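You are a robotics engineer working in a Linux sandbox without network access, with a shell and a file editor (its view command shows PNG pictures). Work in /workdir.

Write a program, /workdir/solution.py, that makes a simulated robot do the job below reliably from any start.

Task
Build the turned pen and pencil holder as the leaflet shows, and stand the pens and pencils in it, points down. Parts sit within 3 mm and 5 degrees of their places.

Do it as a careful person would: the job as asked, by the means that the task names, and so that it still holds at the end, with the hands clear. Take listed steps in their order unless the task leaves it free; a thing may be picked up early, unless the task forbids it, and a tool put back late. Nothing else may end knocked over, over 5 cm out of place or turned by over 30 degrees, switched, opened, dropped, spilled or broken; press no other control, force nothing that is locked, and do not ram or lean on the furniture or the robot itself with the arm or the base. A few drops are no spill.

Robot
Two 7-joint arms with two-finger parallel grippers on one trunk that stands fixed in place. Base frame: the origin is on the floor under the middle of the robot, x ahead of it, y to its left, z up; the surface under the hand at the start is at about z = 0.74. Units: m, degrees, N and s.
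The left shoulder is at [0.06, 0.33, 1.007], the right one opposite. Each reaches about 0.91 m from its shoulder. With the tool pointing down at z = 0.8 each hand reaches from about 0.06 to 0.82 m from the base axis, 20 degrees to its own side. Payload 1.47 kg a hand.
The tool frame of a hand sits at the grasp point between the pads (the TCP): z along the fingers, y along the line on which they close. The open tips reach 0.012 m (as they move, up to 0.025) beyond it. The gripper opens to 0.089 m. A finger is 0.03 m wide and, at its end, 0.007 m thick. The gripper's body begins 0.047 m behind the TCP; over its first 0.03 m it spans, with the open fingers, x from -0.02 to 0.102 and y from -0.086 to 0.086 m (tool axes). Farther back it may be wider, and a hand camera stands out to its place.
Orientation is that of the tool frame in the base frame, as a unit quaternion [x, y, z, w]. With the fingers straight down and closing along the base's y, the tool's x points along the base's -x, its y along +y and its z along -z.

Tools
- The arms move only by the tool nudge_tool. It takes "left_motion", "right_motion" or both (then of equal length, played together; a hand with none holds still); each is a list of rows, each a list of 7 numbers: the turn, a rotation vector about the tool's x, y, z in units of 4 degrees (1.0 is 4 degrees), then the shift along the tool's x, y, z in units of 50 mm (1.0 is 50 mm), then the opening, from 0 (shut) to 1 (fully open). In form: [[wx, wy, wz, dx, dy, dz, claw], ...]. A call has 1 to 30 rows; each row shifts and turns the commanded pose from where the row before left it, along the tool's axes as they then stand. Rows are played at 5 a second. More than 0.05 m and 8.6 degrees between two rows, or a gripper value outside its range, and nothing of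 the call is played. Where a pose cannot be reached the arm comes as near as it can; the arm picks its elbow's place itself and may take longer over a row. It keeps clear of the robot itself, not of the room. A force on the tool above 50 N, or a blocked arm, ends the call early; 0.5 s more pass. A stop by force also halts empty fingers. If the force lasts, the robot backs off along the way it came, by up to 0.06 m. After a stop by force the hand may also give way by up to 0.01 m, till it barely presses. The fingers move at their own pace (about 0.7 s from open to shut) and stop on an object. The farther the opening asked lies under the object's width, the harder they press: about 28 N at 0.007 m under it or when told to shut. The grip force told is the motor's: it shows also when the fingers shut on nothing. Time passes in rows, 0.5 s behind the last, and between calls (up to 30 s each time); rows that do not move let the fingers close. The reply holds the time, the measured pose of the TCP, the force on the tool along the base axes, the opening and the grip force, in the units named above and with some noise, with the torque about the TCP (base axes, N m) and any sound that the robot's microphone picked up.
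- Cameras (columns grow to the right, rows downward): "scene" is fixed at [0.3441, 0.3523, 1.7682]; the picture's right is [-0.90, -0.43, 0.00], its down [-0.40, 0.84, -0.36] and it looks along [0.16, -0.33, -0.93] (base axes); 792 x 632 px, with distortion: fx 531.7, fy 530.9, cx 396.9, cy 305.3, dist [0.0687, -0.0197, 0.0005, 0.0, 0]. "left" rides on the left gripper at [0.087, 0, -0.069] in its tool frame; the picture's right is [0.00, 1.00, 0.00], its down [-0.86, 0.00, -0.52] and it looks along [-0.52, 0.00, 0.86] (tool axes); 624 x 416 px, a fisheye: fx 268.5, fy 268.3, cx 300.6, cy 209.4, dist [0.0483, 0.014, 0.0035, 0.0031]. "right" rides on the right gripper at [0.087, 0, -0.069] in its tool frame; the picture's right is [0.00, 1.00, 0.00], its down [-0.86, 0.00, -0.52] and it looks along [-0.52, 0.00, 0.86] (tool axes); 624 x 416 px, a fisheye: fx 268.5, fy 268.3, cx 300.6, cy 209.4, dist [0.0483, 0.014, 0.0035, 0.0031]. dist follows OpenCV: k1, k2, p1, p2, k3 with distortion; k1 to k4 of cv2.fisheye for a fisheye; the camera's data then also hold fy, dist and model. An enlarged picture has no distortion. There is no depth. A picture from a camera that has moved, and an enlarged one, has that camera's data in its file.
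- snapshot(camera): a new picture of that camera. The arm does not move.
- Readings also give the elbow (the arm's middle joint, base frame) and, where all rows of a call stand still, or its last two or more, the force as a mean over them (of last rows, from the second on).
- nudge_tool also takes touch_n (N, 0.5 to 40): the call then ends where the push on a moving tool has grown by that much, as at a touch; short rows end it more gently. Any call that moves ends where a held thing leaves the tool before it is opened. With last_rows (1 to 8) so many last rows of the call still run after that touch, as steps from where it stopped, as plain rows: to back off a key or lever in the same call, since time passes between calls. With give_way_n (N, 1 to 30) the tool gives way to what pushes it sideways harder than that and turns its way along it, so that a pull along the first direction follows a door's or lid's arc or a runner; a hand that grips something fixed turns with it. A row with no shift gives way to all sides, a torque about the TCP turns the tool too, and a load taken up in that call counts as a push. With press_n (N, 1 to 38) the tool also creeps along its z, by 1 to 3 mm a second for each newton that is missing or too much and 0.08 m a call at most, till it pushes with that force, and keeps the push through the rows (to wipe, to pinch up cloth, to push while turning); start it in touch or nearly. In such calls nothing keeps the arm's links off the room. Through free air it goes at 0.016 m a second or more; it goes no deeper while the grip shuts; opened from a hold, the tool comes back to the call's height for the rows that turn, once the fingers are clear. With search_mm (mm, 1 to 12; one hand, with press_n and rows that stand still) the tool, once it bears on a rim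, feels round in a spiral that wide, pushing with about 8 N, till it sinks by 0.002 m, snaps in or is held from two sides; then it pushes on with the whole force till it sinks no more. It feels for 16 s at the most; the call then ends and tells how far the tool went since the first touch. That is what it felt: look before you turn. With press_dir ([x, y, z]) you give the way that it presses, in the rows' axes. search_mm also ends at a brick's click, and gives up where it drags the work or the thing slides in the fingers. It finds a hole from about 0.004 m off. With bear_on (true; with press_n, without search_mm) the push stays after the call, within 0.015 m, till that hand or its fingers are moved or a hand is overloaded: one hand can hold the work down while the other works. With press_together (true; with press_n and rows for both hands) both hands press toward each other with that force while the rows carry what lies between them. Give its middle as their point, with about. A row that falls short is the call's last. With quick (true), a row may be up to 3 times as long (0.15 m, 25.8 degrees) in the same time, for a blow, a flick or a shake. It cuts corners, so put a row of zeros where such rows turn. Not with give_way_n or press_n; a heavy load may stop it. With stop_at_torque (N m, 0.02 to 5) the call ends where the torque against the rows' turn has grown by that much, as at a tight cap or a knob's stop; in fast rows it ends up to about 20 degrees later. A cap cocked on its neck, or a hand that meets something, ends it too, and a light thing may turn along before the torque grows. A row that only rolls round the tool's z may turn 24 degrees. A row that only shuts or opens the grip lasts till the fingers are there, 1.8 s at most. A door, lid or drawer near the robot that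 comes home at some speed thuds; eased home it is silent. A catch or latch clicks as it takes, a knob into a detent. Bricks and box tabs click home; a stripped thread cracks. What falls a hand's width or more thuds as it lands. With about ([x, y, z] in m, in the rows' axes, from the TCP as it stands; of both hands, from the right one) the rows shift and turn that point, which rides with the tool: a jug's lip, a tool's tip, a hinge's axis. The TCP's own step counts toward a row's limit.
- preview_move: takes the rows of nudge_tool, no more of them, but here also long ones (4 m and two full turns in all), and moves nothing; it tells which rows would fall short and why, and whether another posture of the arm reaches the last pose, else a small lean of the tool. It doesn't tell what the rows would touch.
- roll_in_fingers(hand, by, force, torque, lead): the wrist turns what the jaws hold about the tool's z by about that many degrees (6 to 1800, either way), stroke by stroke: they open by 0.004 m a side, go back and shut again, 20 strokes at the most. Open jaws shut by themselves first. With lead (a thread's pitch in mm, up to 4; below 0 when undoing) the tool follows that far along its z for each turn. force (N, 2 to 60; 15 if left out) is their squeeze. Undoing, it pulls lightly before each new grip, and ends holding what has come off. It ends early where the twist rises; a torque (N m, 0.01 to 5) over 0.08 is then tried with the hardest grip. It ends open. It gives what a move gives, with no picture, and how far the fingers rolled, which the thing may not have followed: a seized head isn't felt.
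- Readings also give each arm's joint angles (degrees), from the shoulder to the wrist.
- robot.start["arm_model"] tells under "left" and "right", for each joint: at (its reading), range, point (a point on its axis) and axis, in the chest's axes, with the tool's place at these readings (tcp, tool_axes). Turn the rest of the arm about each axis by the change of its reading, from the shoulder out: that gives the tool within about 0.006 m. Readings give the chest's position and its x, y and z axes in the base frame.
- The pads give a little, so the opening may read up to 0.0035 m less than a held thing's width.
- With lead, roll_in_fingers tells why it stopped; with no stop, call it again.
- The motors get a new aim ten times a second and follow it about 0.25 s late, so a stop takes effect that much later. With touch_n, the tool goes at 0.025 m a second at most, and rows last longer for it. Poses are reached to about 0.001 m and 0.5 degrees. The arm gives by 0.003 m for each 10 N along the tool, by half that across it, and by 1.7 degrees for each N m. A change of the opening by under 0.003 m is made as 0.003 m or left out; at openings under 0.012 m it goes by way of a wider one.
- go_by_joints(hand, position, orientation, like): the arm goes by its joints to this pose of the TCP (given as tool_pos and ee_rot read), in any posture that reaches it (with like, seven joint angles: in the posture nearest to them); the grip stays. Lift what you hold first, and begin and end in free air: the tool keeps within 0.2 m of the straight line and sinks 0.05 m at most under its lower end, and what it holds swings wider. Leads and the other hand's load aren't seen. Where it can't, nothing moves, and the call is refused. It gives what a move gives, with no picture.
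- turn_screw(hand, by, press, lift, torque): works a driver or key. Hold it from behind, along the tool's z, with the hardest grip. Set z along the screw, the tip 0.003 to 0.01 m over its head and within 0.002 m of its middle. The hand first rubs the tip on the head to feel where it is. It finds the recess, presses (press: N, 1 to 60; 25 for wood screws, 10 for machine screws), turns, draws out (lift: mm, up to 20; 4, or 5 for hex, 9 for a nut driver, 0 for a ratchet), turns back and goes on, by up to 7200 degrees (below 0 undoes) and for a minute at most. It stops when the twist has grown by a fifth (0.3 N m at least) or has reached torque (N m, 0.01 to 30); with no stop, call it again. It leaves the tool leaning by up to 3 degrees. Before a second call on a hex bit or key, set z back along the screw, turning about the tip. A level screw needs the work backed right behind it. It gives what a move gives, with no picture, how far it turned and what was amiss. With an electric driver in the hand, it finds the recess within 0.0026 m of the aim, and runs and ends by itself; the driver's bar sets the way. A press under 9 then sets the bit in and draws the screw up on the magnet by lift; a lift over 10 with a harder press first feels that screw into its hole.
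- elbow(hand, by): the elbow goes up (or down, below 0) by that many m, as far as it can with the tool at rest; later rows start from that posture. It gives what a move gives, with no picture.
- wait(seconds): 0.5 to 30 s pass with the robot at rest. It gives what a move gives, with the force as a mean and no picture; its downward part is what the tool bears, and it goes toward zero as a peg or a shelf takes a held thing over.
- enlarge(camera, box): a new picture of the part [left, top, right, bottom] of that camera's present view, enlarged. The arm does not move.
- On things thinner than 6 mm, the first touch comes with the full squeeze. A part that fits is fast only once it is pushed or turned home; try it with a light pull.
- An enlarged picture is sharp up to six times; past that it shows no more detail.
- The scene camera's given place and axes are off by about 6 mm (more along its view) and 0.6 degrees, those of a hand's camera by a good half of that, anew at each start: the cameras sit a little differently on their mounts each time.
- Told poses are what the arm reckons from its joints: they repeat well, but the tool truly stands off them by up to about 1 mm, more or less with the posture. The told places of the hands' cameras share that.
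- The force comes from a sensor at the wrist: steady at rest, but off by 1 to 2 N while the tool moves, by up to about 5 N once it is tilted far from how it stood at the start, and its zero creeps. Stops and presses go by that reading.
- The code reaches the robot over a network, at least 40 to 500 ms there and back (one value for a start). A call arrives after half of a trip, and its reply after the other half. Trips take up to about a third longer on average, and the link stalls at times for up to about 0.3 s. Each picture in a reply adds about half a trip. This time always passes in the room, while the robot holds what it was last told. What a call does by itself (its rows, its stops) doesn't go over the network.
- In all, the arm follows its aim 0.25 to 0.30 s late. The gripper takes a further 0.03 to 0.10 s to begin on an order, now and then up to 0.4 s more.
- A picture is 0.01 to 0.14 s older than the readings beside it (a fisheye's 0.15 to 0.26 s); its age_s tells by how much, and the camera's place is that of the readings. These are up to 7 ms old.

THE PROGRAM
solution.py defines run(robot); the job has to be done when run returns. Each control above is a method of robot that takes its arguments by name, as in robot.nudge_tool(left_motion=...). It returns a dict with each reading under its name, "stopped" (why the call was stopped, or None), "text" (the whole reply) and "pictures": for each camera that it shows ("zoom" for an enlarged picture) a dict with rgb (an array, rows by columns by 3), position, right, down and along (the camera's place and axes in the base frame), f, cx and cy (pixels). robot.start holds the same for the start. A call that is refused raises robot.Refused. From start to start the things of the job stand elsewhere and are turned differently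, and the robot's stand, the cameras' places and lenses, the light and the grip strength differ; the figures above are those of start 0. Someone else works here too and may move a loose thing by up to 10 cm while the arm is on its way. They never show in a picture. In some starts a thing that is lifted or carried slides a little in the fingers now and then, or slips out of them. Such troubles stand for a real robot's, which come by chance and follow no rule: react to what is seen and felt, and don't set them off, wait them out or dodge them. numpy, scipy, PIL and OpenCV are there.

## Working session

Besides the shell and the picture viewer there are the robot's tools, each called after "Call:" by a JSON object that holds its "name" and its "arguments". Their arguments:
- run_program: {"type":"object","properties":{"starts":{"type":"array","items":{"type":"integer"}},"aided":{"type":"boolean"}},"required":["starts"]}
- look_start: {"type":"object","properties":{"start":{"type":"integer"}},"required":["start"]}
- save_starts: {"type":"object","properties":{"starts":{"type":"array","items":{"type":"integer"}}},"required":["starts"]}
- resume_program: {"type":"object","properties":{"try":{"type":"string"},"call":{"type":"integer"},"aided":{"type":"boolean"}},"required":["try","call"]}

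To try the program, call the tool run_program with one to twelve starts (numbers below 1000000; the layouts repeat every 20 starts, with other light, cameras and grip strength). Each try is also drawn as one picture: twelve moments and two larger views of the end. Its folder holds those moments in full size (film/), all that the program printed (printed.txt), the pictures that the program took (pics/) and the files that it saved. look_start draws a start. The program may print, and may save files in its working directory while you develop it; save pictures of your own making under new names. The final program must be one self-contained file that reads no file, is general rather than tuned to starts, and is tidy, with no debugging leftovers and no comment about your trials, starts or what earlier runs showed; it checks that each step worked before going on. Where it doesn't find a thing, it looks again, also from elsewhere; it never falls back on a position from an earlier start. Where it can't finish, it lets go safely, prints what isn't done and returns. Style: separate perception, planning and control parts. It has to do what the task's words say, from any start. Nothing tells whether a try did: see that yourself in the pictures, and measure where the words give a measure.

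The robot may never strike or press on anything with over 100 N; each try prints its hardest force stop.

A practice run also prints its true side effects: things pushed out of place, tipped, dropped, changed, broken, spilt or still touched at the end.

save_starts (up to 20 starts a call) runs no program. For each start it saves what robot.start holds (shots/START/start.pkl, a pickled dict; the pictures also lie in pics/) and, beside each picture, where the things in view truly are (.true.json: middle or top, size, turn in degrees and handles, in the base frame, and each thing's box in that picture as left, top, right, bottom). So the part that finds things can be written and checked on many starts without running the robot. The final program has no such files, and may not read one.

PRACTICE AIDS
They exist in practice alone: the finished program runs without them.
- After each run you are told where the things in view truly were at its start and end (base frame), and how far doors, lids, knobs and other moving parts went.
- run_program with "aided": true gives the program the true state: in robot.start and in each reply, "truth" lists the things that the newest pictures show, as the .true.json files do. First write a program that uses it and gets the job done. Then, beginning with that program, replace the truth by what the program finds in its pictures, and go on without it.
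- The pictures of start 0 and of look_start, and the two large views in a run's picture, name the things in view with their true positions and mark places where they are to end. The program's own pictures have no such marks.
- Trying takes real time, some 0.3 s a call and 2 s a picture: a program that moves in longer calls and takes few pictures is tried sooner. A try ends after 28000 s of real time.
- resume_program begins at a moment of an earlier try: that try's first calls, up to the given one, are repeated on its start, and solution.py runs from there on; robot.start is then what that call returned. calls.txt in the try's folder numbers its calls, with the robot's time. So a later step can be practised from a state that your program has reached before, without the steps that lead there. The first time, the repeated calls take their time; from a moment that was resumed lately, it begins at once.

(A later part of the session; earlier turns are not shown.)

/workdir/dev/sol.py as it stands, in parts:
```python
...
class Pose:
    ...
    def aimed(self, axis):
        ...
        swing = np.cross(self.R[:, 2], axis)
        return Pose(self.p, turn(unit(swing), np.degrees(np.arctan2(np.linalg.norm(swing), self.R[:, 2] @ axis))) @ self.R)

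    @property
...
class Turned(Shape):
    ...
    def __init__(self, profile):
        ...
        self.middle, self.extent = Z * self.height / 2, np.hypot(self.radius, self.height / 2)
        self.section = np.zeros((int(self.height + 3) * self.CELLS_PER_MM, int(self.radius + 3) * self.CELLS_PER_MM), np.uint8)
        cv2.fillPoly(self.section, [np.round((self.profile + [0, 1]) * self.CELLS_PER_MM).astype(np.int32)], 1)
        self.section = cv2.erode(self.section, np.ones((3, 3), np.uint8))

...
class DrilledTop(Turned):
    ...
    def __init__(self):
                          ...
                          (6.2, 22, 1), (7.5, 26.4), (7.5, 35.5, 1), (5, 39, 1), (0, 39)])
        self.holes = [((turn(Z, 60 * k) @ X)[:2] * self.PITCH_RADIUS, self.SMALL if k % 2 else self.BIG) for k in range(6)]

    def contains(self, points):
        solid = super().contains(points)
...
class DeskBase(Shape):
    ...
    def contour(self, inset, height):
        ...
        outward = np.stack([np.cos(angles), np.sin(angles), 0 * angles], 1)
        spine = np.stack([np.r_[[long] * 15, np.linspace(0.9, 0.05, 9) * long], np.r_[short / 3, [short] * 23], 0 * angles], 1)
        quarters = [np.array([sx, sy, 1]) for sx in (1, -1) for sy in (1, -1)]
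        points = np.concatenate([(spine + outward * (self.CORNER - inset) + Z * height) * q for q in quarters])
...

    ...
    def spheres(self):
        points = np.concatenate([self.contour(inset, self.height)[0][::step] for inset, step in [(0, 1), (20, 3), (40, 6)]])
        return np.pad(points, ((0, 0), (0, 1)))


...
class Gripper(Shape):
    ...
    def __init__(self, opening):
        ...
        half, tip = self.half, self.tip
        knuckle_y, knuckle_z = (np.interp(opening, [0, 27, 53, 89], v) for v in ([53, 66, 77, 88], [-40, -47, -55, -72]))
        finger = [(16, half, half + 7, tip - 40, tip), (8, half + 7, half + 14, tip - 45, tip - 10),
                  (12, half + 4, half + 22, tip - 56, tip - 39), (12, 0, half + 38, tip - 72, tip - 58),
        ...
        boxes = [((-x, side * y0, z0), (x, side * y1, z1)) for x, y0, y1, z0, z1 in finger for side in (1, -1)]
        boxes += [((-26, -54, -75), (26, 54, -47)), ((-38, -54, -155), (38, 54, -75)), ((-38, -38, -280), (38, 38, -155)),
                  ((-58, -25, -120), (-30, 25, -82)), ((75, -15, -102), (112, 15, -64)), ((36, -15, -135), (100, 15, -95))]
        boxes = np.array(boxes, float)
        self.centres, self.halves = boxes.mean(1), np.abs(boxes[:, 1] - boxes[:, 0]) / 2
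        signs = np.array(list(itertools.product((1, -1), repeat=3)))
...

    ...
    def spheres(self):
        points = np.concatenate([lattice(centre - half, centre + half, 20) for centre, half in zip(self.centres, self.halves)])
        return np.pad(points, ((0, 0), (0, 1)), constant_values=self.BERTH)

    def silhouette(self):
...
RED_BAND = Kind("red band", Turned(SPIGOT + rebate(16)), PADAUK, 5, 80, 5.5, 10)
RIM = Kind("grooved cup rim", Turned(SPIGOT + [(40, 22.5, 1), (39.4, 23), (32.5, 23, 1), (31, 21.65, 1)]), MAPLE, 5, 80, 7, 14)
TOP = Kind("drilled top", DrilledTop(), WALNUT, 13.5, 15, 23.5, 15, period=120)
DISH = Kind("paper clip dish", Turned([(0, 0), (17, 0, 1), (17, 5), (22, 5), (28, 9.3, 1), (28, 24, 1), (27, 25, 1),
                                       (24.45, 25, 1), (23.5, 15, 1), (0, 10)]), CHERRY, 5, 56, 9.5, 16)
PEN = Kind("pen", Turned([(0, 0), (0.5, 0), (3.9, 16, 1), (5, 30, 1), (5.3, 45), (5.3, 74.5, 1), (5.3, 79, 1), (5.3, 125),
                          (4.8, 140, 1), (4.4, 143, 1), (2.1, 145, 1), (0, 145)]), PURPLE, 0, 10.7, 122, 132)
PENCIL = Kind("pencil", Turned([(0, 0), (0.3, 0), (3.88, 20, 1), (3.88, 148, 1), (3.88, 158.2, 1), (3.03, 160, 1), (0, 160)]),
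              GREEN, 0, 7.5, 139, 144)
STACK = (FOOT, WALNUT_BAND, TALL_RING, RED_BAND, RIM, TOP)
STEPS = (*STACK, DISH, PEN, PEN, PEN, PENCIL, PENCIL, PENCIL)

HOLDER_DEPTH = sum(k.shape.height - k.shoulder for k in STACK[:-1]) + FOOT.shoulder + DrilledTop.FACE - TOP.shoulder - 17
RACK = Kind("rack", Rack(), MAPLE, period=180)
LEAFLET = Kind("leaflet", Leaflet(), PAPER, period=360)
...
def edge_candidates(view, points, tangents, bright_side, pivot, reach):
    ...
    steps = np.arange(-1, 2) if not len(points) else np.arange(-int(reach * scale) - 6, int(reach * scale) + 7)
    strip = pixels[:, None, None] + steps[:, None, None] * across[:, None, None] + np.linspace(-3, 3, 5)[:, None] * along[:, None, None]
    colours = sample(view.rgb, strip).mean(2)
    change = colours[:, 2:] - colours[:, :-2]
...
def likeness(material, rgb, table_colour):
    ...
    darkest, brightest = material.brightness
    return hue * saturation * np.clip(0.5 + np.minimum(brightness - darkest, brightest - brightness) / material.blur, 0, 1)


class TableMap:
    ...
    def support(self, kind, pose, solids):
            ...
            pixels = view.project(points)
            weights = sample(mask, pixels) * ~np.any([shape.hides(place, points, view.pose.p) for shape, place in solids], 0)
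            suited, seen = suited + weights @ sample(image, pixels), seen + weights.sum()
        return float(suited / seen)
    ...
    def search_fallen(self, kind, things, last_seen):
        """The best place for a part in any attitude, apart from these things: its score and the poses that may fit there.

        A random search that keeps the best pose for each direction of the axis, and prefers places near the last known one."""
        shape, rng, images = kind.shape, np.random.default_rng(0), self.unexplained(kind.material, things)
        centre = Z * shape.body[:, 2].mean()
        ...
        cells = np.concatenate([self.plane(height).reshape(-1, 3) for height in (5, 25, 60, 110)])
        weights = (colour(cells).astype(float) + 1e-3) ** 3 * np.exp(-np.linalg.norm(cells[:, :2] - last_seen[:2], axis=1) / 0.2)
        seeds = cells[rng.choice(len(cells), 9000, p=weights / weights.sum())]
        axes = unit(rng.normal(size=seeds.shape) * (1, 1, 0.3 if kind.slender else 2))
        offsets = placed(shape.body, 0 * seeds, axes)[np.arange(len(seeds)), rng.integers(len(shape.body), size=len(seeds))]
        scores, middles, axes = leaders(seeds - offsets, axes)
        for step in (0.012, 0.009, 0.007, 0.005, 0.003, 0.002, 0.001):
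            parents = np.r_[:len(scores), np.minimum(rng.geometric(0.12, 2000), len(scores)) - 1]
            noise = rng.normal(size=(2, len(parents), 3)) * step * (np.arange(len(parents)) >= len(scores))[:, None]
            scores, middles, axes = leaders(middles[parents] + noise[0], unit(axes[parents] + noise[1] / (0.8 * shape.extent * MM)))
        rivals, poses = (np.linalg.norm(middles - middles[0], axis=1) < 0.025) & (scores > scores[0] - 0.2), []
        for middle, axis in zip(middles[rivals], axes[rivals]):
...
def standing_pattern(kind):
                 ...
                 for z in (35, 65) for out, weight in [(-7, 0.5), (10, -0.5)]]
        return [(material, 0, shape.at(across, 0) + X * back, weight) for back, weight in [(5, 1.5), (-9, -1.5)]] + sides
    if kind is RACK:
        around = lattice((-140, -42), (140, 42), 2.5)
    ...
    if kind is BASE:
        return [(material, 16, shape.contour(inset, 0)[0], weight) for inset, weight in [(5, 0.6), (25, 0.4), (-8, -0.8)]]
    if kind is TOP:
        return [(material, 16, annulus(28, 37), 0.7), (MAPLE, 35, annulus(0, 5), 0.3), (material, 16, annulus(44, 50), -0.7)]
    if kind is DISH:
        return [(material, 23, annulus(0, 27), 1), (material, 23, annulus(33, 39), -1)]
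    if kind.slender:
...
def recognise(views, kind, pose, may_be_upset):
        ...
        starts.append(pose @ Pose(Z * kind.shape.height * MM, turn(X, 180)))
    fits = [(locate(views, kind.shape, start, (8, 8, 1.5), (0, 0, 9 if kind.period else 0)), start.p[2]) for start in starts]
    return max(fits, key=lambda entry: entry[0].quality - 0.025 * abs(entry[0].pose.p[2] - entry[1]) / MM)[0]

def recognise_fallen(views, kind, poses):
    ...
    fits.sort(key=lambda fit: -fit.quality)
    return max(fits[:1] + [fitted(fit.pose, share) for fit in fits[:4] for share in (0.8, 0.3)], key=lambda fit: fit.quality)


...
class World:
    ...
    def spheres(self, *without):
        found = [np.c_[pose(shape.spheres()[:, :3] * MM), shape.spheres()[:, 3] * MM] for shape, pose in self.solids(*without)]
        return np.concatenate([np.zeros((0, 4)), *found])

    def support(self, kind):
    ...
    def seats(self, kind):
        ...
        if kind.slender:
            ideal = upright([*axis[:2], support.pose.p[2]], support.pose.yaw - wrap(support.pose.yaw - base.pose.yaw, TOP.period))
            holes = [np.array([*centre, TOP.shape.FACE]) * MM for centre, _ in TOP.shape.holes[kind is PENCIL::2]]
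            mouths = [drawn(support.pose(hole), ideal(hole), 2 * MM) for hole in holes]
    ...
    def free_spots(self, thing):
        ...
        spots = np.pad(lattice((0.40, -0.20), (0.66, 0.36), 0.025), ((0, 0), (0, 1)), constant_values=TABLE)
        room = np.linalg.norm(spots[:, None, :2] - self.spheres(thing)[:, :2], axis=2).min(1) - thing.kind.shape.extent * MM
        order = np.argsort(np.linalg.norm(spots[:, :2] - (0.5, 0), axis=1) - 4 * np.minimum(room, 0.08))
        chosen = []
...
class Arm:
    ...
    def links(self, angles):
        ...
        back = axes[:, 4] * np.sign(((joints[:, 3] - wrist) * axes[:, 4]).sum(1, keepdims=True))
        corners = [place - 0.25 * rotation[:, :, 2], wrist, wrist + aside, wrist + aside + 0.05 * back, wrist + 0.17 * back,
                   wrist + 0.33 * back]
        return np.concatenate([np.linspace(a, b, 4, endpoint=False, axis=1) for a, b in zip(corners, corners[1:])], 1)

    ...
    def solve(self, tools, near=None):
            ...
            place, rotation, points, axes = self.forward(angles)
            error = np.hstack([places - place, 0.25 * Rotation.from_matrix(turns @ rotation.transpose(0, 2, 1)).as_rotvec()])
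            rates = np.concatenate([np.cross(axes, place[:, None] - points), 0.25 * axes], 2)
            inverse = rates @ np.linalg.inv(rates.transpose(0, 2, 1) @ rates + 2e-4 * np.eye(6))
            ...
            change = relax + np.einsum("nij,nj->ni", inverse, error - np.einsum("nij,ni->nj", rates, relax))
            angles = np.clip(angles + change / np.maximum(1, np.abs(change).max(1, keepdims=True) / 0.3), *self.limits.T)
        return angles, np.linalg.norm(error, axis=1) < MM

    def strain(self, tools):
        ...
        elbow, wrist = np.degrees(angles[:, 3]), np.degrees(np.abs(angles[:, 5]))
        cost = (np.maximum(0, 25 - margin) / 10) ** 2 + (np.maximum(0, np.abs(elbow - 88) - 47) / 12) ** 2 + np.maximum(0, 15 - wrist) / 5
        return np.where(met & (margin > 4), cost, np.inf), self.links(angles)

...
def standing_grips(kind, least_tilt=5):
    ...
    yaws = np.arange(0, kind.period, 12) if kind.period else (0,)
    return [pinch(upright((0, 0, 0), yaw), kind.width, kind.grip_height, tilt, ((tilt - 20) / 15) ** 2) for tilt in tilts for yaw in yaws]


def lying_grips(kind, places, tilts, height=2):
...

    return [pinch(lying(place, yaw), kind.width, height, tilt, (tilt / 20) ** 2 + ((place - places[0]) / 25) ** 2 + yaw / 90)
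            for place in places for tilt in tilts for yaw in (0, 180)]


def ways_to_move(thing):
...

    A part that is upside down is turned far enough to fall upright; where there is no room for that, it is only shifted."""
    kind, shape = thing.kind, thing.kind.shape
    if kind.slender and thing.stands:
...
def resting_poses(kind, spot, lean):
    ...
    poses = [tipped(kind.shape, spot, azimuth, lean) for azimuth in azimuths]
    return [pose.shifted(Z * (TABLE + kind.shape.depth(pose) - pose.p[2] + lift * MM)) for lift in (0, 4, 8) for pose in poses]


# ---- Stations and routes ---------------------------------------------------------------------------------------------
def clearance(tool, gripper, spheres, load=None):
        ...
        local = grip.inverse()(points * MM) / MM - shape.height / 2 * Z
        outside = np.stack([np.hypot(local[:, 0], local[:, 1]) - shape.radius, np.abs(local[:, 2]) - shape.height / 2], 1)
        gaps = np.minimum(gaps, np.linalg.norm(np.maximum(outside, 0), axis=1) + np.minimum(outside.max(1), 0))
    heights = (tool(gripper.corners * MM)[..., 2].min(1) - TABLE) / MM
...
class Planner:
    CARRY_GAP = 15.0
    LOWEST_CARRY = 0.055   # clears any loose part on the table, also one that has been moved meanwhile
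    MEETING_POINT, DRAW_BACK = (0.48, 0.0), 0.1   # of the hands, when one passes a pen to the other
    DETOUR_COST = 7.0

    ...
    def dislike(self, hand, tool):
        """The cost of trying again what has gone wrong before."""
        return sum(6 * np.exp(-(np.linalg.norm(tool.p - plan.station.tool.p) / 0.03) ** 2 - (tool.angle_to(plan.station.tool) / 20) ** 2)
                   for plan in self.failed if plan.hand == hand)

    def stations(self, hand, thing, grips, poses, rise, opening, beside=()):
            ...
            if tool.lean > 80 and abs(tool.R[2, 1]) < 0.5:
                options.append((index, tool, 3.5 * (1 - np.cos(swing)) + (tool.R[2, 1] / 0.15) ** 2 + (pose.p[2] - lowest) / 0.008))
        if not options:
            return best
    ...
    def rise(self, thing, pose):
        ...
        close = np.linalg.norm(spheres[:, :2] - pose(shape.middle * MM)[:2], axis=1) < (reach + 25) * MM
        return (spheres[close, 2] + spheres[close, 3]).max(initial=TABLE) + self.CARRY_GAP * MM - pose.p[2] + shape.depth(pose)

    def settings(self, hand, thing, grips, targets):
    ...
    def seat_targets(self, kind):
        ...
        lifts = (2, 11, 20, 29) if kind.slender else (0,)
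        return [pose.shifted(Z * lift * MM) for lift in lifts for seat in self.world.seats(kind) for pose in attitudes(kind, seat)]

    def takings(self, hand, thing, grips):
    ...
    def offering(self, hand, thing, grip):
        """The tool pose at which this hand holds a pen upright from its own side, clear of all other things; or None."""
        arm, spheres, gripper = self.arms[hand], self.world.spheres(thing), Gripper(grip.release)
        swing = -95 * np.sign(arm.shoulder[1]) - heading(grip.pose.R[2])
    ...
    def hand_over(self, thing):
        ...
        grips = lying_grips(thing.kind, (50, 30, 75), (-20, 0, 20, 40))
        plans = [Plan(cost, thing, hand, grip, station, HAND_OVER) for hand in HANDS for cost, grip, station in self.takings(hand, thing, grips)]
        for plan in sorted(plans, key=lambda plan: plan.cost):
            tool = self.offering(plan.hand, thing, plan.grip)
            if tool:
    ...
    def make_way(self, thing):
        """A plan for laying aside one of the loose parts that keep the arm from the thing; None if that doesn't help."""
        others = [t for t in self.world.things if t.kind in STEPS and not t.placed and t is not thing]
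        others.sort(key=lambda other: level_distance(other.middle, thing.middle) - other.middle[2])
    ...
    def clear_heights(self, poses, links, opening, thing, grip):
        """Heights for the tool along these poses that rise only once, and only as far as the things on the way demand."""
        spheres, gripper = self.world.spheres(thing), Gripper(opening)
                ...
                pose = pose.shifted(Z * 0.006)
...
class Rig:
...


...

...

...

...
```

```bash
cd /workdir && cp -r src dev/src_v5 && awk 'length>120 {print FILENAME":"FNR": "length}' src/*.py | tr '\n' ' '; cat dev/ed.py dev/build.py; python3 -c "import black" ; which black ruff autopep8 yapf
```

```text
src/00_head.py:79: 123 src/10_models.py:71: 127 src/10_models.py:120: 123 src/10_models.py:157: 127 src/10_models.py:168: 124 src/10_models.py:222: 121 src/10_models.py:227: 122 src/10_models.py:228: 123 src/10_models.py:247: 127 src/10_models.py:310: 127 src/10_models.py:314: 122 src/10_models.py:316: 126 src/10_models.py:321: 121 src/20_perception.py:80: 136 src/20_perception.py:207: 123 src/20_perception.py:289: 125 src/20_perception.py:309: 122 src/20_perception.py:311: 127 src/20_perception.py:341: 129 src/20_perception.py:344: 124 src/20_perception.py:349: 132 src/20_perception.py:370: 121 src/20_perception.py:376: 122 src/20_perception.py:378: 125 src/20_perception.py:399: 125 src/20_perception.py:419: 125 src/30_planning.py:86: 127 src/30_planning.py:103: 130 src/30_planning.py:139: 124 src/30_planning.py:178: 124 src/30_planning.py:198: 125 src/30_planning.py:203: 121 src/30_planning.py:211: 138 src/30_planning.py:257: 138 src/30_planning.py:265: 125 src/30_planning.py:272: 124 src/30_planning.py:298: 127 src/30_planning.py:311: 122 src/30_planning.py:354: 137 src/30_planning.py:367: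 132 src/30_planning.py:390: 127 src/30_planning.py:401: 131 src/30_planning.py:442: 121 src/30_planning.py:462: 145 src/30_planning.py:488: 121 src/30_planning.py:499: 122 src/30_planning.py:509: 135 src/30_planning.py:523: 131 src/40_control.py:61: 123 src/40_control.py:111: 125 src/40_control.py:128: 122 src/40_control.py:136: 124 src/40_control.py:147: 123 src/40_control.py:162: 142 src/40_control.py:173: 128 src/40_control.py:189: 121 src/40_control.py:194: 129 src/40_control.py:201: 131 src/40_control.py:324: 140 def sub(path, old, new):
    s=open(path).read(); assert s.count(old)==1,(path,old[:60],s.count(old)); open(path,'w').write(s.replace(old,new))
def between(path, a, b, new):
    s=open(path).read(); i=s.index(a); j=s.index(b,i) if b else len(s); open(path,'w').write(s[:i]+new+s[j:])
H,M,P,L,C,R=['/workdir/'+f for f in('src/00_head.py','src/10_models.py','src/20_perception.py','src/30_planning.py','src/40_control.py','dev/rec.py')]
import glob,sys
src=''.join(open(f).read() for f in sorted(glob.glob('/workdir/src/*.py')))
open('/workdir/dev/sol.py','w').write(src)
if len(sys.argv)>1:
    extra='' if sys.argv[1]=='final' else ''.join(open('/workdir/dev/'+f).read() for f in sys.argv[1:])
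    open('/workdir/solution.py','w').write(src+extra)Traceback (most recent call last):
  File "<string>", line 1, in <module>
    import black
ModuleNotFoundError: No module named 'black'
which: no black in (/usr/local/sbin:/usr/local/bin:/usr/sbin:/usr/bin:/sbin:/bin)
which: no ruff in (/usr/local/sbin:/usr/local/bin:/usr/sbin:/usr/bin:/sbin:/bin)
which: no autopep8 in (/usr/local/sbin:/usr/local/bin:/usr/sbin:/usr/bin:/sbin:/bin)
which: no yapf in (/usr/local/sbin:/usr/local/bin:/usr/sbin:/usr/bin:/sbin:/bin)
```

```bash
cd /workdir/dev && python3 - <<'E'
from ed import *
S=[
(H,'''        return Pose(self.p, turn(unit(swing), np.degrees(np.arctan2(np.linalg.norm(swing), self.R[:, 2] @ axis))) @ self.R)
''','''        angle = np.degrees(np.arctan2(np.linalg.norm(swing), self.R[:, 2] @ axis))
        return Pose(self.p, turn(unit(swing), angle) @ self.R)
'''),
(M,'''        self.section = np.zeros((int(self.height + 3) * self.CELLS_PER_MM, int(self.radius + 3) * self.CELLS_PER_MM), np.uint8)
''','''        self.section = np.zeros([int(size + 3) * self.CELLS_PER_MM for size in (self.height, self.radius)], np.uint8)
'''),
(M,'''        self.holes = [((turn(Z, 60 * k) @ X)[:2] * self.PITCH_RADIUS, self.SMALL if k % 2 else self.BIG) for k in range(6)]
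''','''        self.holes = [((turn(Z, 60 * k) @ X)[:2] * self.PITCH_RADIUS, self.SMALL if k % 2 else self.BIG)
                      for k in range(6)]
'''),
(M,'''        spine = np.stack([np.r_[[long] * 15, np.linspace(0.9, 0.05, 9) * long], np.r_[short / 3, [short] * 23], 0 * angles], 1)
''','''        spine = np.c_[np.r_[[1] * 15, np.linspace(0.9, 0.05, 9)] * long, np.r_[1 / 3, [1] * 23] * short, 0 * angles]
'''),
(M,'''        points = np.concatenate([self.contour(inset, self.height)[0][::step] for inset, step in [(0, 1), (20, 3), (40, 6)]])
        return np.pad(points, ((0, 0), (0, 1)))
''','''        contours = [self.contour(inset, self.height)[0][::step] for inset, step in [(0, 1), (20, 3), (40, 6)]]
        return np.pad(np.concatenate(contours), ((0, 0), (0, 1)))
'''),
(M,'''        knuckle_y, knuckle_z = (np.interp(opening, [0, 27, 53, 89], v) for v in ([53, 66, 77, 88], [-40, -47, -55, -72]))
''','''        knuckle_y = np.interp(opening, (0, 27, 53, 89), (53, 66, 77, 88))
        knuckle_z = np.interp(opening, (0, 27, 53, 89), (-40, -47, -55, -72))
'''),
(M,'''        boxes += [((-26, -54, -75), (26, 54, -47)), ((-38, -54, -155), (38, 54, -75)), ((-38, -38, -280), (38, 38, -155)),
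                  ((-58, -25, -120), (-30, 25, -82)), ((75, -15, -102), (112, 15, -64)), ((36, -15, -135), (100, 15, -95))]
''','''        boxes += [((-26, -54, -75), (26, 54, -47)), ((-38, -54, -155), (38, 54, -75)),
                  ((-38, -38, -280), (38, 38, -155)), ((-58, -25, -120), (-30, 25, -82)),
                  ((75, -15, -102), (112, 15, -64)), ((36, -15, -135), (100, 15, -95))]
'''),
(M,'''        points = np.concatenate([lattice(centre - half, centre + half, 20) for centre, half in zip(self.centres, self.halves)])
        return np.pad(points, ((0, 0), (0, 1)), constant_values=self.BERTH)
''','''        boxes = [lattice(centre - half, centre + half, 20) for centre, half in zip(self.centres, self.halves)]
        return np.pad(np.concatenate(boxes), ((0, 0), (0, 1)), constant_values=self.BERTH)
'''),
(M,'''RIM = Kind("grooved cup rim", Turned(SPIGOT + [(40, 22.5, 1), (39.4, 23), (32.5, 23, 1), (31, 21.65, 1)]), MAPLE, 5, 80, 7, 14)
''','''RIM = Kind("grooved cup rim", Turned(SPIGOT + [(40, 22.5, 1), (39.4, 23), (32.5, 23, 1), (31, 21.65, 1)]),
           MAPLE, 5, 80, 7, 14)
'''),
(M,'''PEN = Kind("pen", Turned([(0, 0), (0.5, 0), (3.9, 16, 1), (5, 30, 1), (5.3, 45), (5.3, 74.5, 1), (5.3, 79, 1), (5.3, 125),
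                          (4.8, 140, 1), (4.4, 143, 1), (2.1, 145, 1), (0, 145)]), PURPLE, 0, 10.7, 122, 132)
PENCIL = Kind("pencil", Turned([(0, 0), (0.3, 0), (3.88, 20, 1), (3.88, 148, 1), (3.88, 158.2, 1), (3.03, 160, 1), (0, 160)]),
              GREEN, 0, 7.5, 139, 144)
''','''PEN = Kind("pen", Turned([(0, 0), (0.5, 0), (3.9, 16, 1), (5, 30, 1), (5.3, 45), (5.3, 74.5, 1), (5.3, 79, 1),
                          (5.3, 125), (4.8, 140, 1), (4.4, 143, 1), (2.1, 145, 1), (0, 145)]),
           PURPLE, 0, 10.7, 122, 132)
PENCIL = Kind("pencil", Turned([(0, 0), (0.3, 0), (3.88, 20, 1), (3.88, 148, 1), (3.88, 158.2, 1), (3.03, 160, 1),
                                (0, 160)]), GREEN, 0, 7.5, 139, 144)
'''),
(M,'''HOLDER_DEPTH = sum(k.shape.height - k.shoulder for k in STACK[:-1]) + FOOT.shoulder + DrilledTop.FACE - TOP.shoulder - 17
''','''CUP_FLOOR = 17.0   # over the foot's underside
HOLDER_DEPTH = sum(k.shape.height - k.shoulder for k in STACK[1:-1]) + FOOT.shape.height - CUP_FLOOR
HOLDER_DEPTH += DrilledTop.FACE - TOP.shoulder
'''),
(P,'''    strip = pixels[:, None, None] + steps[:, None, None] * across[:, None, None] + np.linspace(-3, 3, 5)[:, None] * along[:, None, None]
''','''    strip = (pixels[:, None, None] + steps[:, None, None] * across[:, None, None]
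             + np.linspace(-3, 3, 5)[:, None] * along[:, None, None])
'''),
(P,'''    return hue * saturation * np.clip(0.5 + np.minimum(brightness - darkest, brightest - brightness) / material.blur, 0, 1)
''','''    within = np.minimum(brightness - darkest, brightest - brightness)
    return hue * saturation * np.clip(0.5 + within / material.blur, 0, 1)
'''),
(P,'''            weights = sample(mask, pixels) * ~np.any([shape.hides(place, points, view.pose.p) for shape, place in solids], 0)
''','''            hidden = np.any([shape.hides(place, points, view.pose.p) for shape, place in solids], 0)
            weights = sample(mask, pixels) * ~hidden
'''),
(P,'''        """The best place for a part in any attitude, apart from these things: its score and the poses that may fit there.

        A random search that keeps the best pose for each direction of the axis, and prefers places near the last known one."""
''','''        """The best place for a part in any attitude, apart from these things: its score and the poses that may fit.

        A random search that keeps the best pose for each direction of the axis and prefers the last known place."""
'''),
(P,'''        weights = (colour(cells).astype(float) + 1e-3) ** 3 * np.exp(-np.linalg.norm(cells[:, :2] - last_seen[:2], axis=1) / 0.2)
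''','''        nearness = np.exp(-np.linalg.norm(cells[:, :2] - last_seen[:2], axis=1) / 0.2)
        weights = (colour(cells).astype(float) + 1e-3) ** 3 * nearness
'''),
(P,'''        offsets = placed(shape.body, 0 * seeds, axes)[np.arange(len(seeds)), rng.integers(len(shape.body), size=len(seeds))]
        scores, middles, axes = leaders(seeds - offsets, axes)
''','''        anchors = np.arange(len(seeds)), rng.integers(len(shape.body), size=len(seeds))
        scores, middles, axes = leaders(seeds - placed(shape.body, 0 * seeds, axes)[anchors], axes)
'''),
(P,'''            scores, middles, axes = leaders(middles[parents] + noise[0], unit(axes[parents] + noise[1] / (0.8 * shape.extent * MM)))
''','''            swung = unit(axes[parents] + noise[1] / (0.8 * shape.extent * MM))
            scores, middles, axes = leaders(middles[parents] + noise[0], swung)
'''),
(P,'''        return [(material, 0, shape.at(across, 0) + X * back, weight) for back, weight in [(5, 1.5), (-9, -1.5)]] + sides
''','''        foot = [(material, 0, shape.at(across, 0) + X * back, weight) for back, weight in [(5, 1.5), (-9, -1.5)]]
        return foot + sides
'''),
(P,'''        return [(material, 16, shape.contour(inset, 0)[0], weight) for inset, weight in [(5, 0.6), (25, 0.4), (-8, -0.8)]]
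''','''        return [(material, 16, shape.contour(inset, 0)[0], weight)
                for inset, weight in [(5, 0.6), (25, 0.4), (-8, -0.8)]]
'''),
(P,'''        return [(material, 16, annulus(28, 37), 0.7), (MAPLE, 35, annulus(0, 5), 0.3), (material, 16, annulus(44, 50), -0.7)]
''','''        return [(material, 16, annulus(28, 37), 0.7), (MAPLE, 35, annulus(0, 5), 0.3),
                (material, 16, annulus(44, 50), -0.7)]
'''),
(P,'''    fits = [(locate(views, kind.shape, start, (8, 8, 1.5), (0, 0, 9 if kind.period else 0)), start.p[2]) for start in starts]
''','''    twist = (0, 0, 9 if kind.period else 0)
    fits = [(locate(views, kind.shape, start, (8, 8, 1.5), twist), start.p[2]) for start in starts]
'''),
(P,'''    return max(fits[:1] + [fitted(fit.pose, share) for fit in fits[:4] for share in (0.8, 0.3)], key=lambda fit: fit.quality)
''','''    finalists = fits[:1] + [fitted(fit.pose, share) for fit in fits[:4] for share in (0.8, 0.3)]
    return max(finalists, key=lambda fit: fit.quality)
'''),
(L,'''        found = [np.c_[pose(shape.spheres()[:, :3] * MM), shape.spheres()[:, 3] * MM] for shape, pose in self.solids(*without)]
        return np.concatenate([np.zeros((0, 4)), *found])
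''','''        found = [(shape.spheres() * MM, pose) for shape, pose in self.solids(*without)]
        return np.concatenate([np.zeros((0, 4)), *(np.c_[pose(own[:, :3]), own[:, 3]] for own, pose in found)])
'''),
(L,'''            ideal = upright([*axis[:2], support.pose.p[2]], support.pose.yaw - wrap(support.pose.yaw - base.pose.yaw, TOP.period))
''','''            yaw = support.pose.yaw - wrap(support.pose.yaw - base.pose.yaw, TOP.period)
            ideal = upright([*axis[:2], support.pose.p[2]], yaw)
'''),
(L,'''        room = np.linalg.norm(spots[:, None, :2] - self.spheres(thing)[:, :2], axis=2).min(1) - thing.kind.shape.extent * MM
''','''        distances = np.linalg.norm(spots[:, None, :2] - self.spheres(thing)[:, :2], axis=2)
        room = distances.min(1) - thing.kind.shape.extent * MM
'''),
(L,'''        corners = [place - 0.25 * rotation[:, :, 2], wrist, wrist + aside, wrist + aside + 0.05 * back, wrist + 0.17 * back,
                   wrist + 0.33 * back]
''','''        corners = [place - 0.25 * rotation[:, :, 2], wrist, wrist + aside, wrist + aside + 0.05 * back,
                   wrist + 0.17 * back, wrist + 0.33 * back]
'''),
(L,'''            error = np.hstack([places - place, 0.25 * Rotation.from_matrix(turns @ rotation.transpose(0, 2, 1)).as_rotvec()])
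''','''            twist = Rotation.from_matrix(turns @ rotation.transpose(0, 2, 1)).as_rotvec()
            error = np.hstack([places - place, 0.25 * twist])
'''),
(L,'''            angles = np.clip(angles + change / np.maximum(1, np.abs(change).max(1, keepdims=True) / 0.3), *self.limits.T)
''','''            change /= np.maximum(1, np.abs(change).max(1, keepdims=True) / 0.3)
            angles = np.clip(angles + change, *self.limits.T)
'''),
(L,'''        cost = (np.maximum(0, 25 - margin) / 10) ** 2 + (np.maximum(0, np.abs(elbow - 88) - 47) / 12) ** 2 + np.maximum(0, 15 - wrist) / 5
''','''        cost = ((np.maximum(0, 25 - margin) / 10) ** 2 + (np.maximum(0, np.abs(elbow - 88) - 47) / 12) ** 2
                + np.maximum(0, 15 - wrist) / 5)
'''),
(L,'''    return [pinch(upright((0, 0, 0), yaw), kind.width, kind.grip_height, tilt, ((tilt - 20) / 15) ** 2) for tilt in tilts for yaw in yaws]
''','''    return [pinch(upright((0, 0, 0), yaw), kind.width, kind.grip_height, tilt, ((tilt - 20) / 15) ** 2)
            for tilt in tilts for yaw in yaws]
'''),
(L,'''    return [pinch(lying(place, yaw), kind.width, height, tilt, (tilt / 20) ** 2 + ((place - places[0]) / 25) ** 2 + yaw / 90)
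            for place in places for tilt in tilts for yaw in (0, 180)]
''','''    return [pinch(lying(place, yaw), kind.width, height, tilt,
                  cost=(tilt / 20) ** 2 + ((place - places[0]) / 25) ** 2 + yaw / 90)
            for place in places for tilt in tilts for yaw in (0, 180)]
'''),
(L,'''    A part that is upside down is turned far enough to fall upright; where there is no room for that, it is only shifted."""
''','''    A part that is upside down is turned far enough to fall upright; without room for that, it is only shifted."""
'''),
(L,'''    return [pose.shifted(Z * (TABLE + kind.shape.depth(pose) - pose.p[2] + lift * MM)) for lift in (0, 4, 8) for pose in poses]
''','''    return [pose.shifted(Z * (TABLE + kind.shape.depth(pose) - pose.p[2] + lift * MM))
            for lift in (0, 4, 8) for pose in poses]
'''),
(L,'''        outside = np.stack([np.hypot(local[:, 0], local[:, 1]) - shape.radius, np.abs(local[:, 2]) - shape.height / 2], 1)
''','''        outside = np.c_[np.hypot(local[:, 0], local[:, 1]) - shape.radius, np.abs(local[:, 2]) - shape.height / 2]
'''),
(L,'''        return sum(6 * np.exp(-(np.linalg.norm(tool.p - plan.station.tool.p) / 0.03) ** 2 - (tool.angle_to(plan.station.tool) / 20) ** 2)
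                   for plan in self.failed if plan.hand == hand)
''','''        tried = [plan.station.tool for plan in self.failed if plan.hand == hand]
        return sum(6 * np.exp(-(np.linalg.norm(tool.p - other.p) / 0.03) ** 2 - (tool.angle_to(other) / 20) ** 2)
                   for other in tried)
'''),
(L,'''                options.append((index, tool, 3.5 * (1 - np.cos(swing)) + (tool.R[2, 1] / 0.15) ** 2 + (pose.p[2] - lowest) / 0.008))
''','''                cost = 3.5 * (1 - np.cos(swing)) + (tool.R[2, 1] / 0.15) ** 2 + (pose.p[2] - lowest) / 0.008
                options.append((index, tool, cost))
'''),
(L,'''        return (spheres[close, 2] + spheres[close, 3]).max(initial=TABLE) + self.CARRY_GAP * MM - pose.p[2] + shape.depth(pose)
''','''        highest = (spheres[close, 2] + spheres[close, 3]).max(initial=TABLE)
        return highest + self.CARRY_GAP * MM - pose.p[2] + shape.depth(pose)
'''),
(L,'''        return [pose.shifted(Z * lift * MM) for lift in lifts for seat in self.world.seats(kind) for pose in attitudes(kind, seat)]
''','''        poses = [pose for seat in self.world.seats(kind) for pose in attitudes(kind, seat)]
        return [pose.shifted(Z * lift * MM) for lift in lifts for pose in poses]
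'''),
(L,'''        """The tool pose at which this hand holds a pen upright from its own side, clear of all other things; or None."""
''','''        """The tool pose at which this hand holds a pen upright from its own side, clear of all else; or None."""
'''),
(L,'''        plans = [Plan(cost, thing, hand, grip, station, HAND_OVER) for hand in HANDS for cost, grip, station in self.takings(hand, thing, grips)]
''','''        plans = [Plan(cost, thing, hand, grip, station, HAND_OVER)
                 for hand in HANDS for cost, grip, station in self.takings(hand, thing, grips)]
'''),
(L,'''        """A plan for laying aside one of the loose parts that keep the arm from the thing; None if that doesn't help."""
''','''        """A plan for laying aside one of the loose parts that keep the arm from the thing; None if that is no help."""
'''),
(L,'''        """Heights for the tool along these poses that rise only once, and only as far as the things on the way demand."""
''','''        """Heights for the tool along these poses that rise only once, and only as far as the things below demand."""
'''),
(L,'''            while (clearance(pose, gripper, spheres, load) < gap or link_clearance(points + pose.p, spheres) < 25) and pose.p[2] < 1.3:
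''','''            while pose.p[2] < self.HIGHEST_CARRY and (clearance(pose, gripper, spheres, load) < gap
                                                      or link_clearance(points + pose.p, spheres) < 25):
'''),
(L,'''    LOWEST_CARRY = 0.055   # clears any loose part on the table, also one that has been moved meanwhile
''','''    LOWEST_CARRY = 0.055   # clears any loose part on the table, also one that has been moved meanwhile
    HIGHEST_CARRY = 1.3
'''),
(L,'''        up, down = ([a.toward(b, share) for share in np.linspace(0, 1, 8)] for a, b in [(poses[0], raised[0]), (raised[-1], goal)])
''','''        up = [poses[0].toward(raised[0], share) for share in np.linspace(0, 1, 8)]
        down = [raised[-1].toward(goal, share) for share in np.linspace(0, 1, 8)]
'''),
(C,'''        """Leads the tool straight through the poses, at most stride mm in a row. False if it was stopped or fell short."""
''','''        """Leads the tool straight through the poses, at most stride mm in a row. False if it didn't arrive."""
'''),
(C,'''        points = [pose(circle(shape.radius + margin, z, count=12)[0] * MM) for z in (-margin / 2, shape.height + margin / 2)]
        return self.view(hand, self.close_picture(hand, np.concatenate(points)), blockers)
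''','''        rims = [circle(shape.radius + margin, z, count=12)[0] for z in (-margin / 2, shape.height + margin / 2)]
        return self.view(hand, self.close_picture(hand, pose(np.concatenate(rims) * MM)), blockers)
'''),
(C,'''            around = rig.tool(hand)(np.concatenate([outline + 0.01 * side * axis for axis in (X, Y) for side in (1, -1)]))
            shots.append((rig.close_picture(hand, around), rig.opening(hand)))
''','''            around = np.concatenate([outline + 0.01 * side * axis for axis in (X, Y) for side in (1, -1)])
            shots.append((rig.close_picture(hand, rig.tool(hand)(around)), rig.opening(hand)))
'''),
(C,'''        points = pose(np.concatenate([circle(shape.radius, z, count=12)[0] for z in (shape.height / 2, shape.height)]) * MM)
''','''        rims = [circle(shape.radius, z, count=12)[0] for z in (shape.height / 2, shape.height)]
        points = pose(np.concatenate(rims) * MM)
'''),
(C,'''        return [hand for hand in sorted(HANDS, key=sights.get, reverse=True) if sights[hand] >= 0.5 * max(sights.values())]
''','''        ranked = sorted(HANDS, key=sights.get, reverse=True)
        return [hand for hand in ranked if sights[hand] >= 0.5 * sights[ranked[0]]]
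'''),
(C,'''            view.blockers[1:] = [(t.kind.shape, pose @ base.pose.inverse() @ t.pose) for t in self.world.things if t.placed and t is not base]
''','''            view.blockers[1:] = [(t.kind.shape, pose @ base.pose.inverse() @ t.pose)
                                 for t in self.world.things if t.placed and t is not base]
'''),
(C,'''        pose = table.search(standing_pattern(RACK), range(0, 180, 4), near=((rack.pose if rack else places[0][2]).p, 150))[0][1]
''','''        guess = rack.pose if rack else places[0][2]
        pose = table.search(standing_pattern(RACK), range(0, 180, 4), near=(guess.p, 150))[0][1]
'''),
(C,'''            places = table.search(standing_pattern(kind), range(0, 180, 10) if kind is BASE else (0,), count=5, apart=50)
''','''            yaws = range(0, 180, 10) if kind is BASE else (0,)
            places = table.search(standing_pattern(kind), yaws, count=5, apart=50)
'''),
(C,'''                view = next((v for p, r, v in close_views if level_distance(p, pose.p) < 0.015 and r >= kind.shape.radius), None)
''','''                view = next((view for place, radius, view in close_views
                             if level_distance(place, pose.p) < 0.015 and radius >= kind.shape.radius), None)
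'''),
(C,'''            if fit.quality > (self.SEEN if kind is BASE else self.SURE) and not world.one(kind) and not world.occupied(fit.pose.p):
''','''            believed = fit.quality > (self.SEEN if kind is BASE else self.SURE)
            if believed and not world.one(kind) and not world.occupied(fit.pose.p):
'''),
(C,'''            self.expect(hand, rig.swing(hand, self.planner.route(hand, rig.posture(hand), goal, rig.opening(hand), *carried)), "on its way")
''','''            legs = self.planner.route(hand, rig.posture(hand), goal, rig.opening(hand), *carried)
            self.expect(hand, rig.swing(hand, legs), "on its way")
'''),
]
for f,a,b in S: sub(f,a,b)
E
cd /workdir; awk 'length>120 {print FILENAME":"FNR": "length}' src/*.py; python3 dev/build.py rec.py; cd dev; python3 - <<'E'
import sol, importlib.util, glob
src=''.join(open(f).read() for f in sorted(glob.glob('src_v5/*.py')))
ns={}
import types,sys
m=types.ModuleType('old'); sys.modules['old']=m; exec(src,m.__dict__)
print(m.HOLDER_DEPTH, sol.HOLDER_DEPTH)
import numpy as np
print(np.abs(m.BASE.shape.contour(3,20)[0]-sol.BASE.shape.contour(3,20)[0]).max(), m.FOOT.shape.section.shape, sol.FOOT.shape.section.shape)
E
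cat rec.py
```

```text
102.5 102.5
4.440892098500626e-16 (220, 215) (220, 215)


# ---- development recorder -------------------------------------------------------------------------------------------
import os, pickle, time, traceback
_LOG = open('trace.txt', 'w'); _S = dict(n=0, rig=None, truth=None, fits=[], tables=[], frame=Pose())
def _log(*a):
    print(*[np.round(x, 2).tolist() if isinstance(x, np.ndarray) else round(float(x), 2) if isinstance(x, (float, np.floating)) else x for x in a], file=_LOG, flush=True)
def _n(): return '#%d' % _S['n']
_call = Rig.call
def _rcall(self, control, **kw):
    _S['rig'] = self; _S['n'] += 1
    try: r = _call(self, control, **kw)
    except Setback as e: _S['n'] -= 1; _log(' ', _n(), 'REFUSED', e); raise
    if r.get('truth') and r.get('pictures'): _S['truth'] = r['truth']
    if r.get('stopped'): _log(' ', _n(), 'STOPPED', r['stopped'][:110])
    for line in r['text'].split('\n'):
        if any(w in line.lower() for w in ('sound', 'thud', 'click', 'heard')): _log(' ', _n(), 'TEXT', line[:200])
    return r
Rig.call = _rcall
_follow = Rig.follow
def _rfollow(self, hand, poses, stride=10.0, **o):
    p0 = self.tool(hand).p; ok = _follow(self, hand, poses, stride, **o); t = self.tool(hand)
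    _log(' ', _n(), 'move', hand[0], '%.1fmm' % (np.linalg.norm(poses[-1].p - p0) / MM), 'err', (t.p - poses[-1].p) / MM, t.angle_to(poses[-1]), 'F', self.force(hand), '' if ok else 'NOT OK', o or '')
    return ok
Rig.follow = _rfollow
_swing = Rig.swing
def _rswing(self, hand, legs):
    c = self.state['clock']; ok = _swing(self, hand, legs); t = self.tool(hand)
    _log(' ', _n(), 'swing', hand[0], len(legs), 'legs %.1fs' % (self.state['clock'] - c), 'top %.3f' % max(l[0].p[2] for l in legs), 'to', np.round(t.p, 3).tolist(), 'err', (t.p - legs[-1][0].p) / MM, t.angle_to(legs[-1][0]), '' if ok else 'NOT OK', np.round(np.degrees(self.posture(hand))).astype(int), 'off', np.degrees(np.abs(self.posture(hand) - legs[-1][1]).max()))
    return ok
Rig.swing = _rswing
_NAMES = {id(k.shape): k.name for k in (BASE, *STEPS, RACK, LEAFLET)}
def _truth_error(name, shape, pose):
    tn = {'pen': 'turned pen', 'pencil': 'green pencil', 'rack': 'drying block'}.get(name, name)
    T = [t for t in _S['truth'] or [] if t['name'] == tn]
    if not T: return ''
    c = pose(Z * shape.height / 2 * MM); t = min(T, key=lambda t: np.linalg.norm(c - t['centre']))
    return 'TRUTH d=%s tilt %s' % (np.round((c - t['centre']) / MM, 1).tolist(), t['tilt']) + (' dyaw %.1f' % wrap(pose.yaw - t['yaw'], 120) if name in ('drilled top', 'desk base') else '')
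def _record(tag, views, shape, pose, fit, extra=''):
    name = _NAMES.get(id(shape), '?'); w = _S['frame'] @ fit.pose if fit.pose.p[2] < 0.5 else fit.pose
    _log(' ', _n(), tag, name, 'q', fit.quality, 'n', fit.count, 'moved', (fit.pose.p - pose.p) / MM, 'lean', w.lean, 'turned', fit.pose.angle_to(pose), _truth_error(name, shape, w), extra)
    for v in views if len(views) <= 2 else ():
        im = np.clip(255 * (v.rgb / 255) ** 0.75, 0, 255).astype(np.uint8)[:, :, ::-1].copy()
        for u in v.project(shape.edges(fit.pose, v.pose.p, v.blockers)[0]):
            if np.abs(u).max() < 3000: cv2.circle(im, (int(round(u[0])), int(round(u[1]))), 1, (255, 255, 0), -1)
        cv2.putText(im, '%d %s q%.2f' % (v.n, name, fit.quality), (5, 20), 0, .7, (0, 255, 255), 2)
        cv2.imwrite('fit_%03d_%s.jpg' % (v.n, name.replace(' ', '_')), im)
        _S['fits'].append(dict(n=v.n, at=_S['n'], tag=tag, name=name, q=fit.quality, cam=(v.pose.p, v.pose.R), start=(pose.p, pose.R), fit=(fit.pose.p, fit.pose.R), truth=_S['truth'], blockers=_blk(v)))
def _blk(v): return [(_NAMES.get(id(s)) or s.half * 2, p.p, p.R) for s, p in v.blockers]
def _wrap_fit(fname, by_kind):
    inner = globals()[fname]
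    def outer(views, what, pose, *a, **kw):
        depth = _S.get('depth', 0); _S['depth'] = depth + 1
        try: fit = inner(views, what, pose, *a, **kw)
        finally: _S['depth'] = depth
        if depth == 0: _record(fname, views if isinstance(views, list) else [views], what.shape if by_kind else what, pose[0] if isinstance(pose, list) else pose, fit)
        return fit
    globals()[fname] = outer
_wrap_fit('locate', False)
for _f in ('refine', 'recognise', 'fit_load', 'recognise_fallen'):
    if _f in globals(): _wrap_fit(_f, True)
_vi = View.__init__
def _rvi(self, *a, **kw): _vi(self, *a, **kw); self.n = _S['n']
View.__init__ = _rvi
_cf = View.change_frame
def _rcf(self, frame): _S['frame'] = frame; _cf(self, frame)
View.change_frame = _rcf
_ts = Scout.take_stock
def _rts(self, views, *a):
    _S['tables'].append(dict(n=_S['n'], views=[dict(n=v.n, cam=(v.pose.p, v.pose.R), blockers=_blk(v)) for v in views], truth=_S['truth'], things=[(t.kind.name, t.pose.p, t.pose.R, t.placed) for t in self.world.things]))
    t = time.time(); _ts(self, views, *a); _log(_n(), 'STOCK', len(views), 'views, missing', [k.name for k in self.world.missing()], '%.0fs' % (time.time() - t))
Scout.take_stock = _rts
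_sr = TableMap.search_fallen
def _rsr(self, kind, *a):
    score, poses = _sr(self, kind, *a); pose = poses[0]; _log(' ', _n(), 'fallen', kind.name, len(poses), score, np.round(pose(kind.shape.middle * MM), 3).tolist(), 'lean', pose.lean, _truth_error(kind.name, kind.shape, pose)); return score, poses
TableMap.search_fallen = _rsr
_take = Job.take
def _rtake(self, r):
    _log(_n(), 'PLAN', r.thing.kind.name, r.purpose, np.round(r.thing.middle, 3).tolist(), 'lean %.0f' % r.thing.pose.lean, 'cost', r.cost, r.hand, 'tilt %.0f' % (180 - r.station.tool.lean), 'az %.0f' % heading(np.cross(Z, r.station.tool.R[:, 1])), 't=%.0f' % self.rig.state['clock'])
    return _take(self, r)
Job.take = _rtake
_si = Setback.__init__
def _rsi(self, *a): Exception.__init__(self, *a); _log(_n(), 'SETBACK', *a)
Setback.__init__ = _rsi
_is = World.is_seated
def _ris(self, thing):
    ok = _is(self, thing)
    if self.support(thing.kind) and self.seats(thing.kind): _log(_n(), 'SEATED' if ok else 'UNSEATED', thing.kind.name, (thing.pose.p - self.nearest_seat(thing.kind, thing.pose).p) / MM, thing.pose.lean)
    return ok
World.is_seated = _ris
_run = run
def run(robot):
    try: _run(robot)
    except Exception: _log(traceback.format_exc()); print(traceback.format_exc()[-200:])
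    T = robot.snapshot(camera='scene').get('truth')
    if T:
        B = [t for t in T if t['name'] == 'desk base']
        if B:
            b = upright(B[0]['centre'], B[0]['yaw']); o = []
            for k in (*STACK, DISH):
                for t in T:
                    if t['name'] == k.name: d = b.inverse()(t['centre']) / MM - X * (52 if k is DISH else -38); o.append('%s %.1f/%.0f' % (k.name[:4], np.hypot(*d[:2]), d[2]) + (' t%d' % t['tilt'] if t['tilt'] else '') + (' y%.0f' % wrap(t['yaw'] - b.yaw, 120) if k is TOP else ''))
            o += ['%s%.0f/%d' % (t['name'][0], (t['centre'][2] - b.p[2]) / MM, t['tilt']) for t in T if t['name'] in ('turned pen', 'green pencil')]
            _log('END', *o)
    pickle.dump(_S['fits'], open('fits.pkl', 'wb')); pickle.dump(_S['tables'], open('tables.pkl', 'wb'))
```

Call:
{"name": "run_program", "arguments": {"starts": [66], "aided": true}}

```text
start 66: the program ran to its end; ended at 656 s after 533 calls; force stops 0; side effects: none; picture: runs/025_start66/film.png
truly, at the start (base frame, m): desk base middle [0.663, 0.146, 0.75], turned -7.0 degrees; cup foot middle [0.538, 0.31, 0.76], turned 44.0 degrees; walnut band middle [0.725, 0.489, 0.748], turned -151.0 degrees; tall maple ring middle [0.468, 0.141, 0.757], turned -80.0 degrees; red band middle [0.539, 0.45, 0.748], turned -54.0 degrees; grooved cup rim middle [0.695, 0.308, 0.751], turned 160.0 degrees; drilled top middle [0.694, -0.062, 0.76], turned 37.0 degrees; paper clip dish middle [0.381, 0.026, 0.752], turned -26.0 degrees; turned pen middle [0.485, -0.178, 0.819], turned 88.0 degrees; green pencil middle [0.524, -0.178, 0.826], turned 88.0 degrees; turned pen middle [0.564, -0.18, 0.819], turned 88.0 degrees; green pencil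 middle [0.604, -0.179, 0.826], turned 88.0 degrees; turned pen middle [0.644, -0.182, 0.819], turned 88.0 degrees; green pencil middle [0.684, -0.183, 0.826], turned 88.0 degrees; drying block middle [0.585, -0.18, 0.765], turned -92.0 degrees; star knob middle [0.515, -0.365, 0.752], turned 90.0 degrees
truly, at the end (base frame, m): desk base middle [0.663, 0.146, 0.75], turned -7.0 degrees; cup foot middle [0.626, 0.151, 0.773], turned 27.0 degrees; walnut band middle [0.626, 0.151, 0.797], turned -178.0 degrees; tall maple ring middle [0.626, 0.151, 0.817], turned -87.0 degrees; red band middle [0.626, 0.15, 0.838], turned -80.0 degrees; grooved cup rim middle [0.626, 0.151, 0.852], turned 144.0 degrees; drilled top middle [0.625, 0.151, 0.869], turned -8.0 degrees; paper clip dish middle [0.715, 0.14, 0.767], turned 47.0 degrees; turned pen middle [0.646, 0.147, 0.842], turned 118.0 degrees; green pencil middle [0.638, 0.167, 0.85], turned 116.0 degrees; turned pen middle [0.613, 0.134, 0.842], turned 101.0 degrees; green pencil middle [0.633, 0.131, 0.85], turned 104.0 degrees; turned pen middle [0.617, 0.17, 0.842], turned 97.0 degrees; green pencil middle [0.603, 0.154, 0.85], turned 96.0 degrees; steel collar middle [0.515, -0.455, 0.745], turned 90.0 degrees; star knob middle [0.515, -0.365, 0.752], turned 90.0 degrees
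The holder is built and the pens and pencils stand in it.
```

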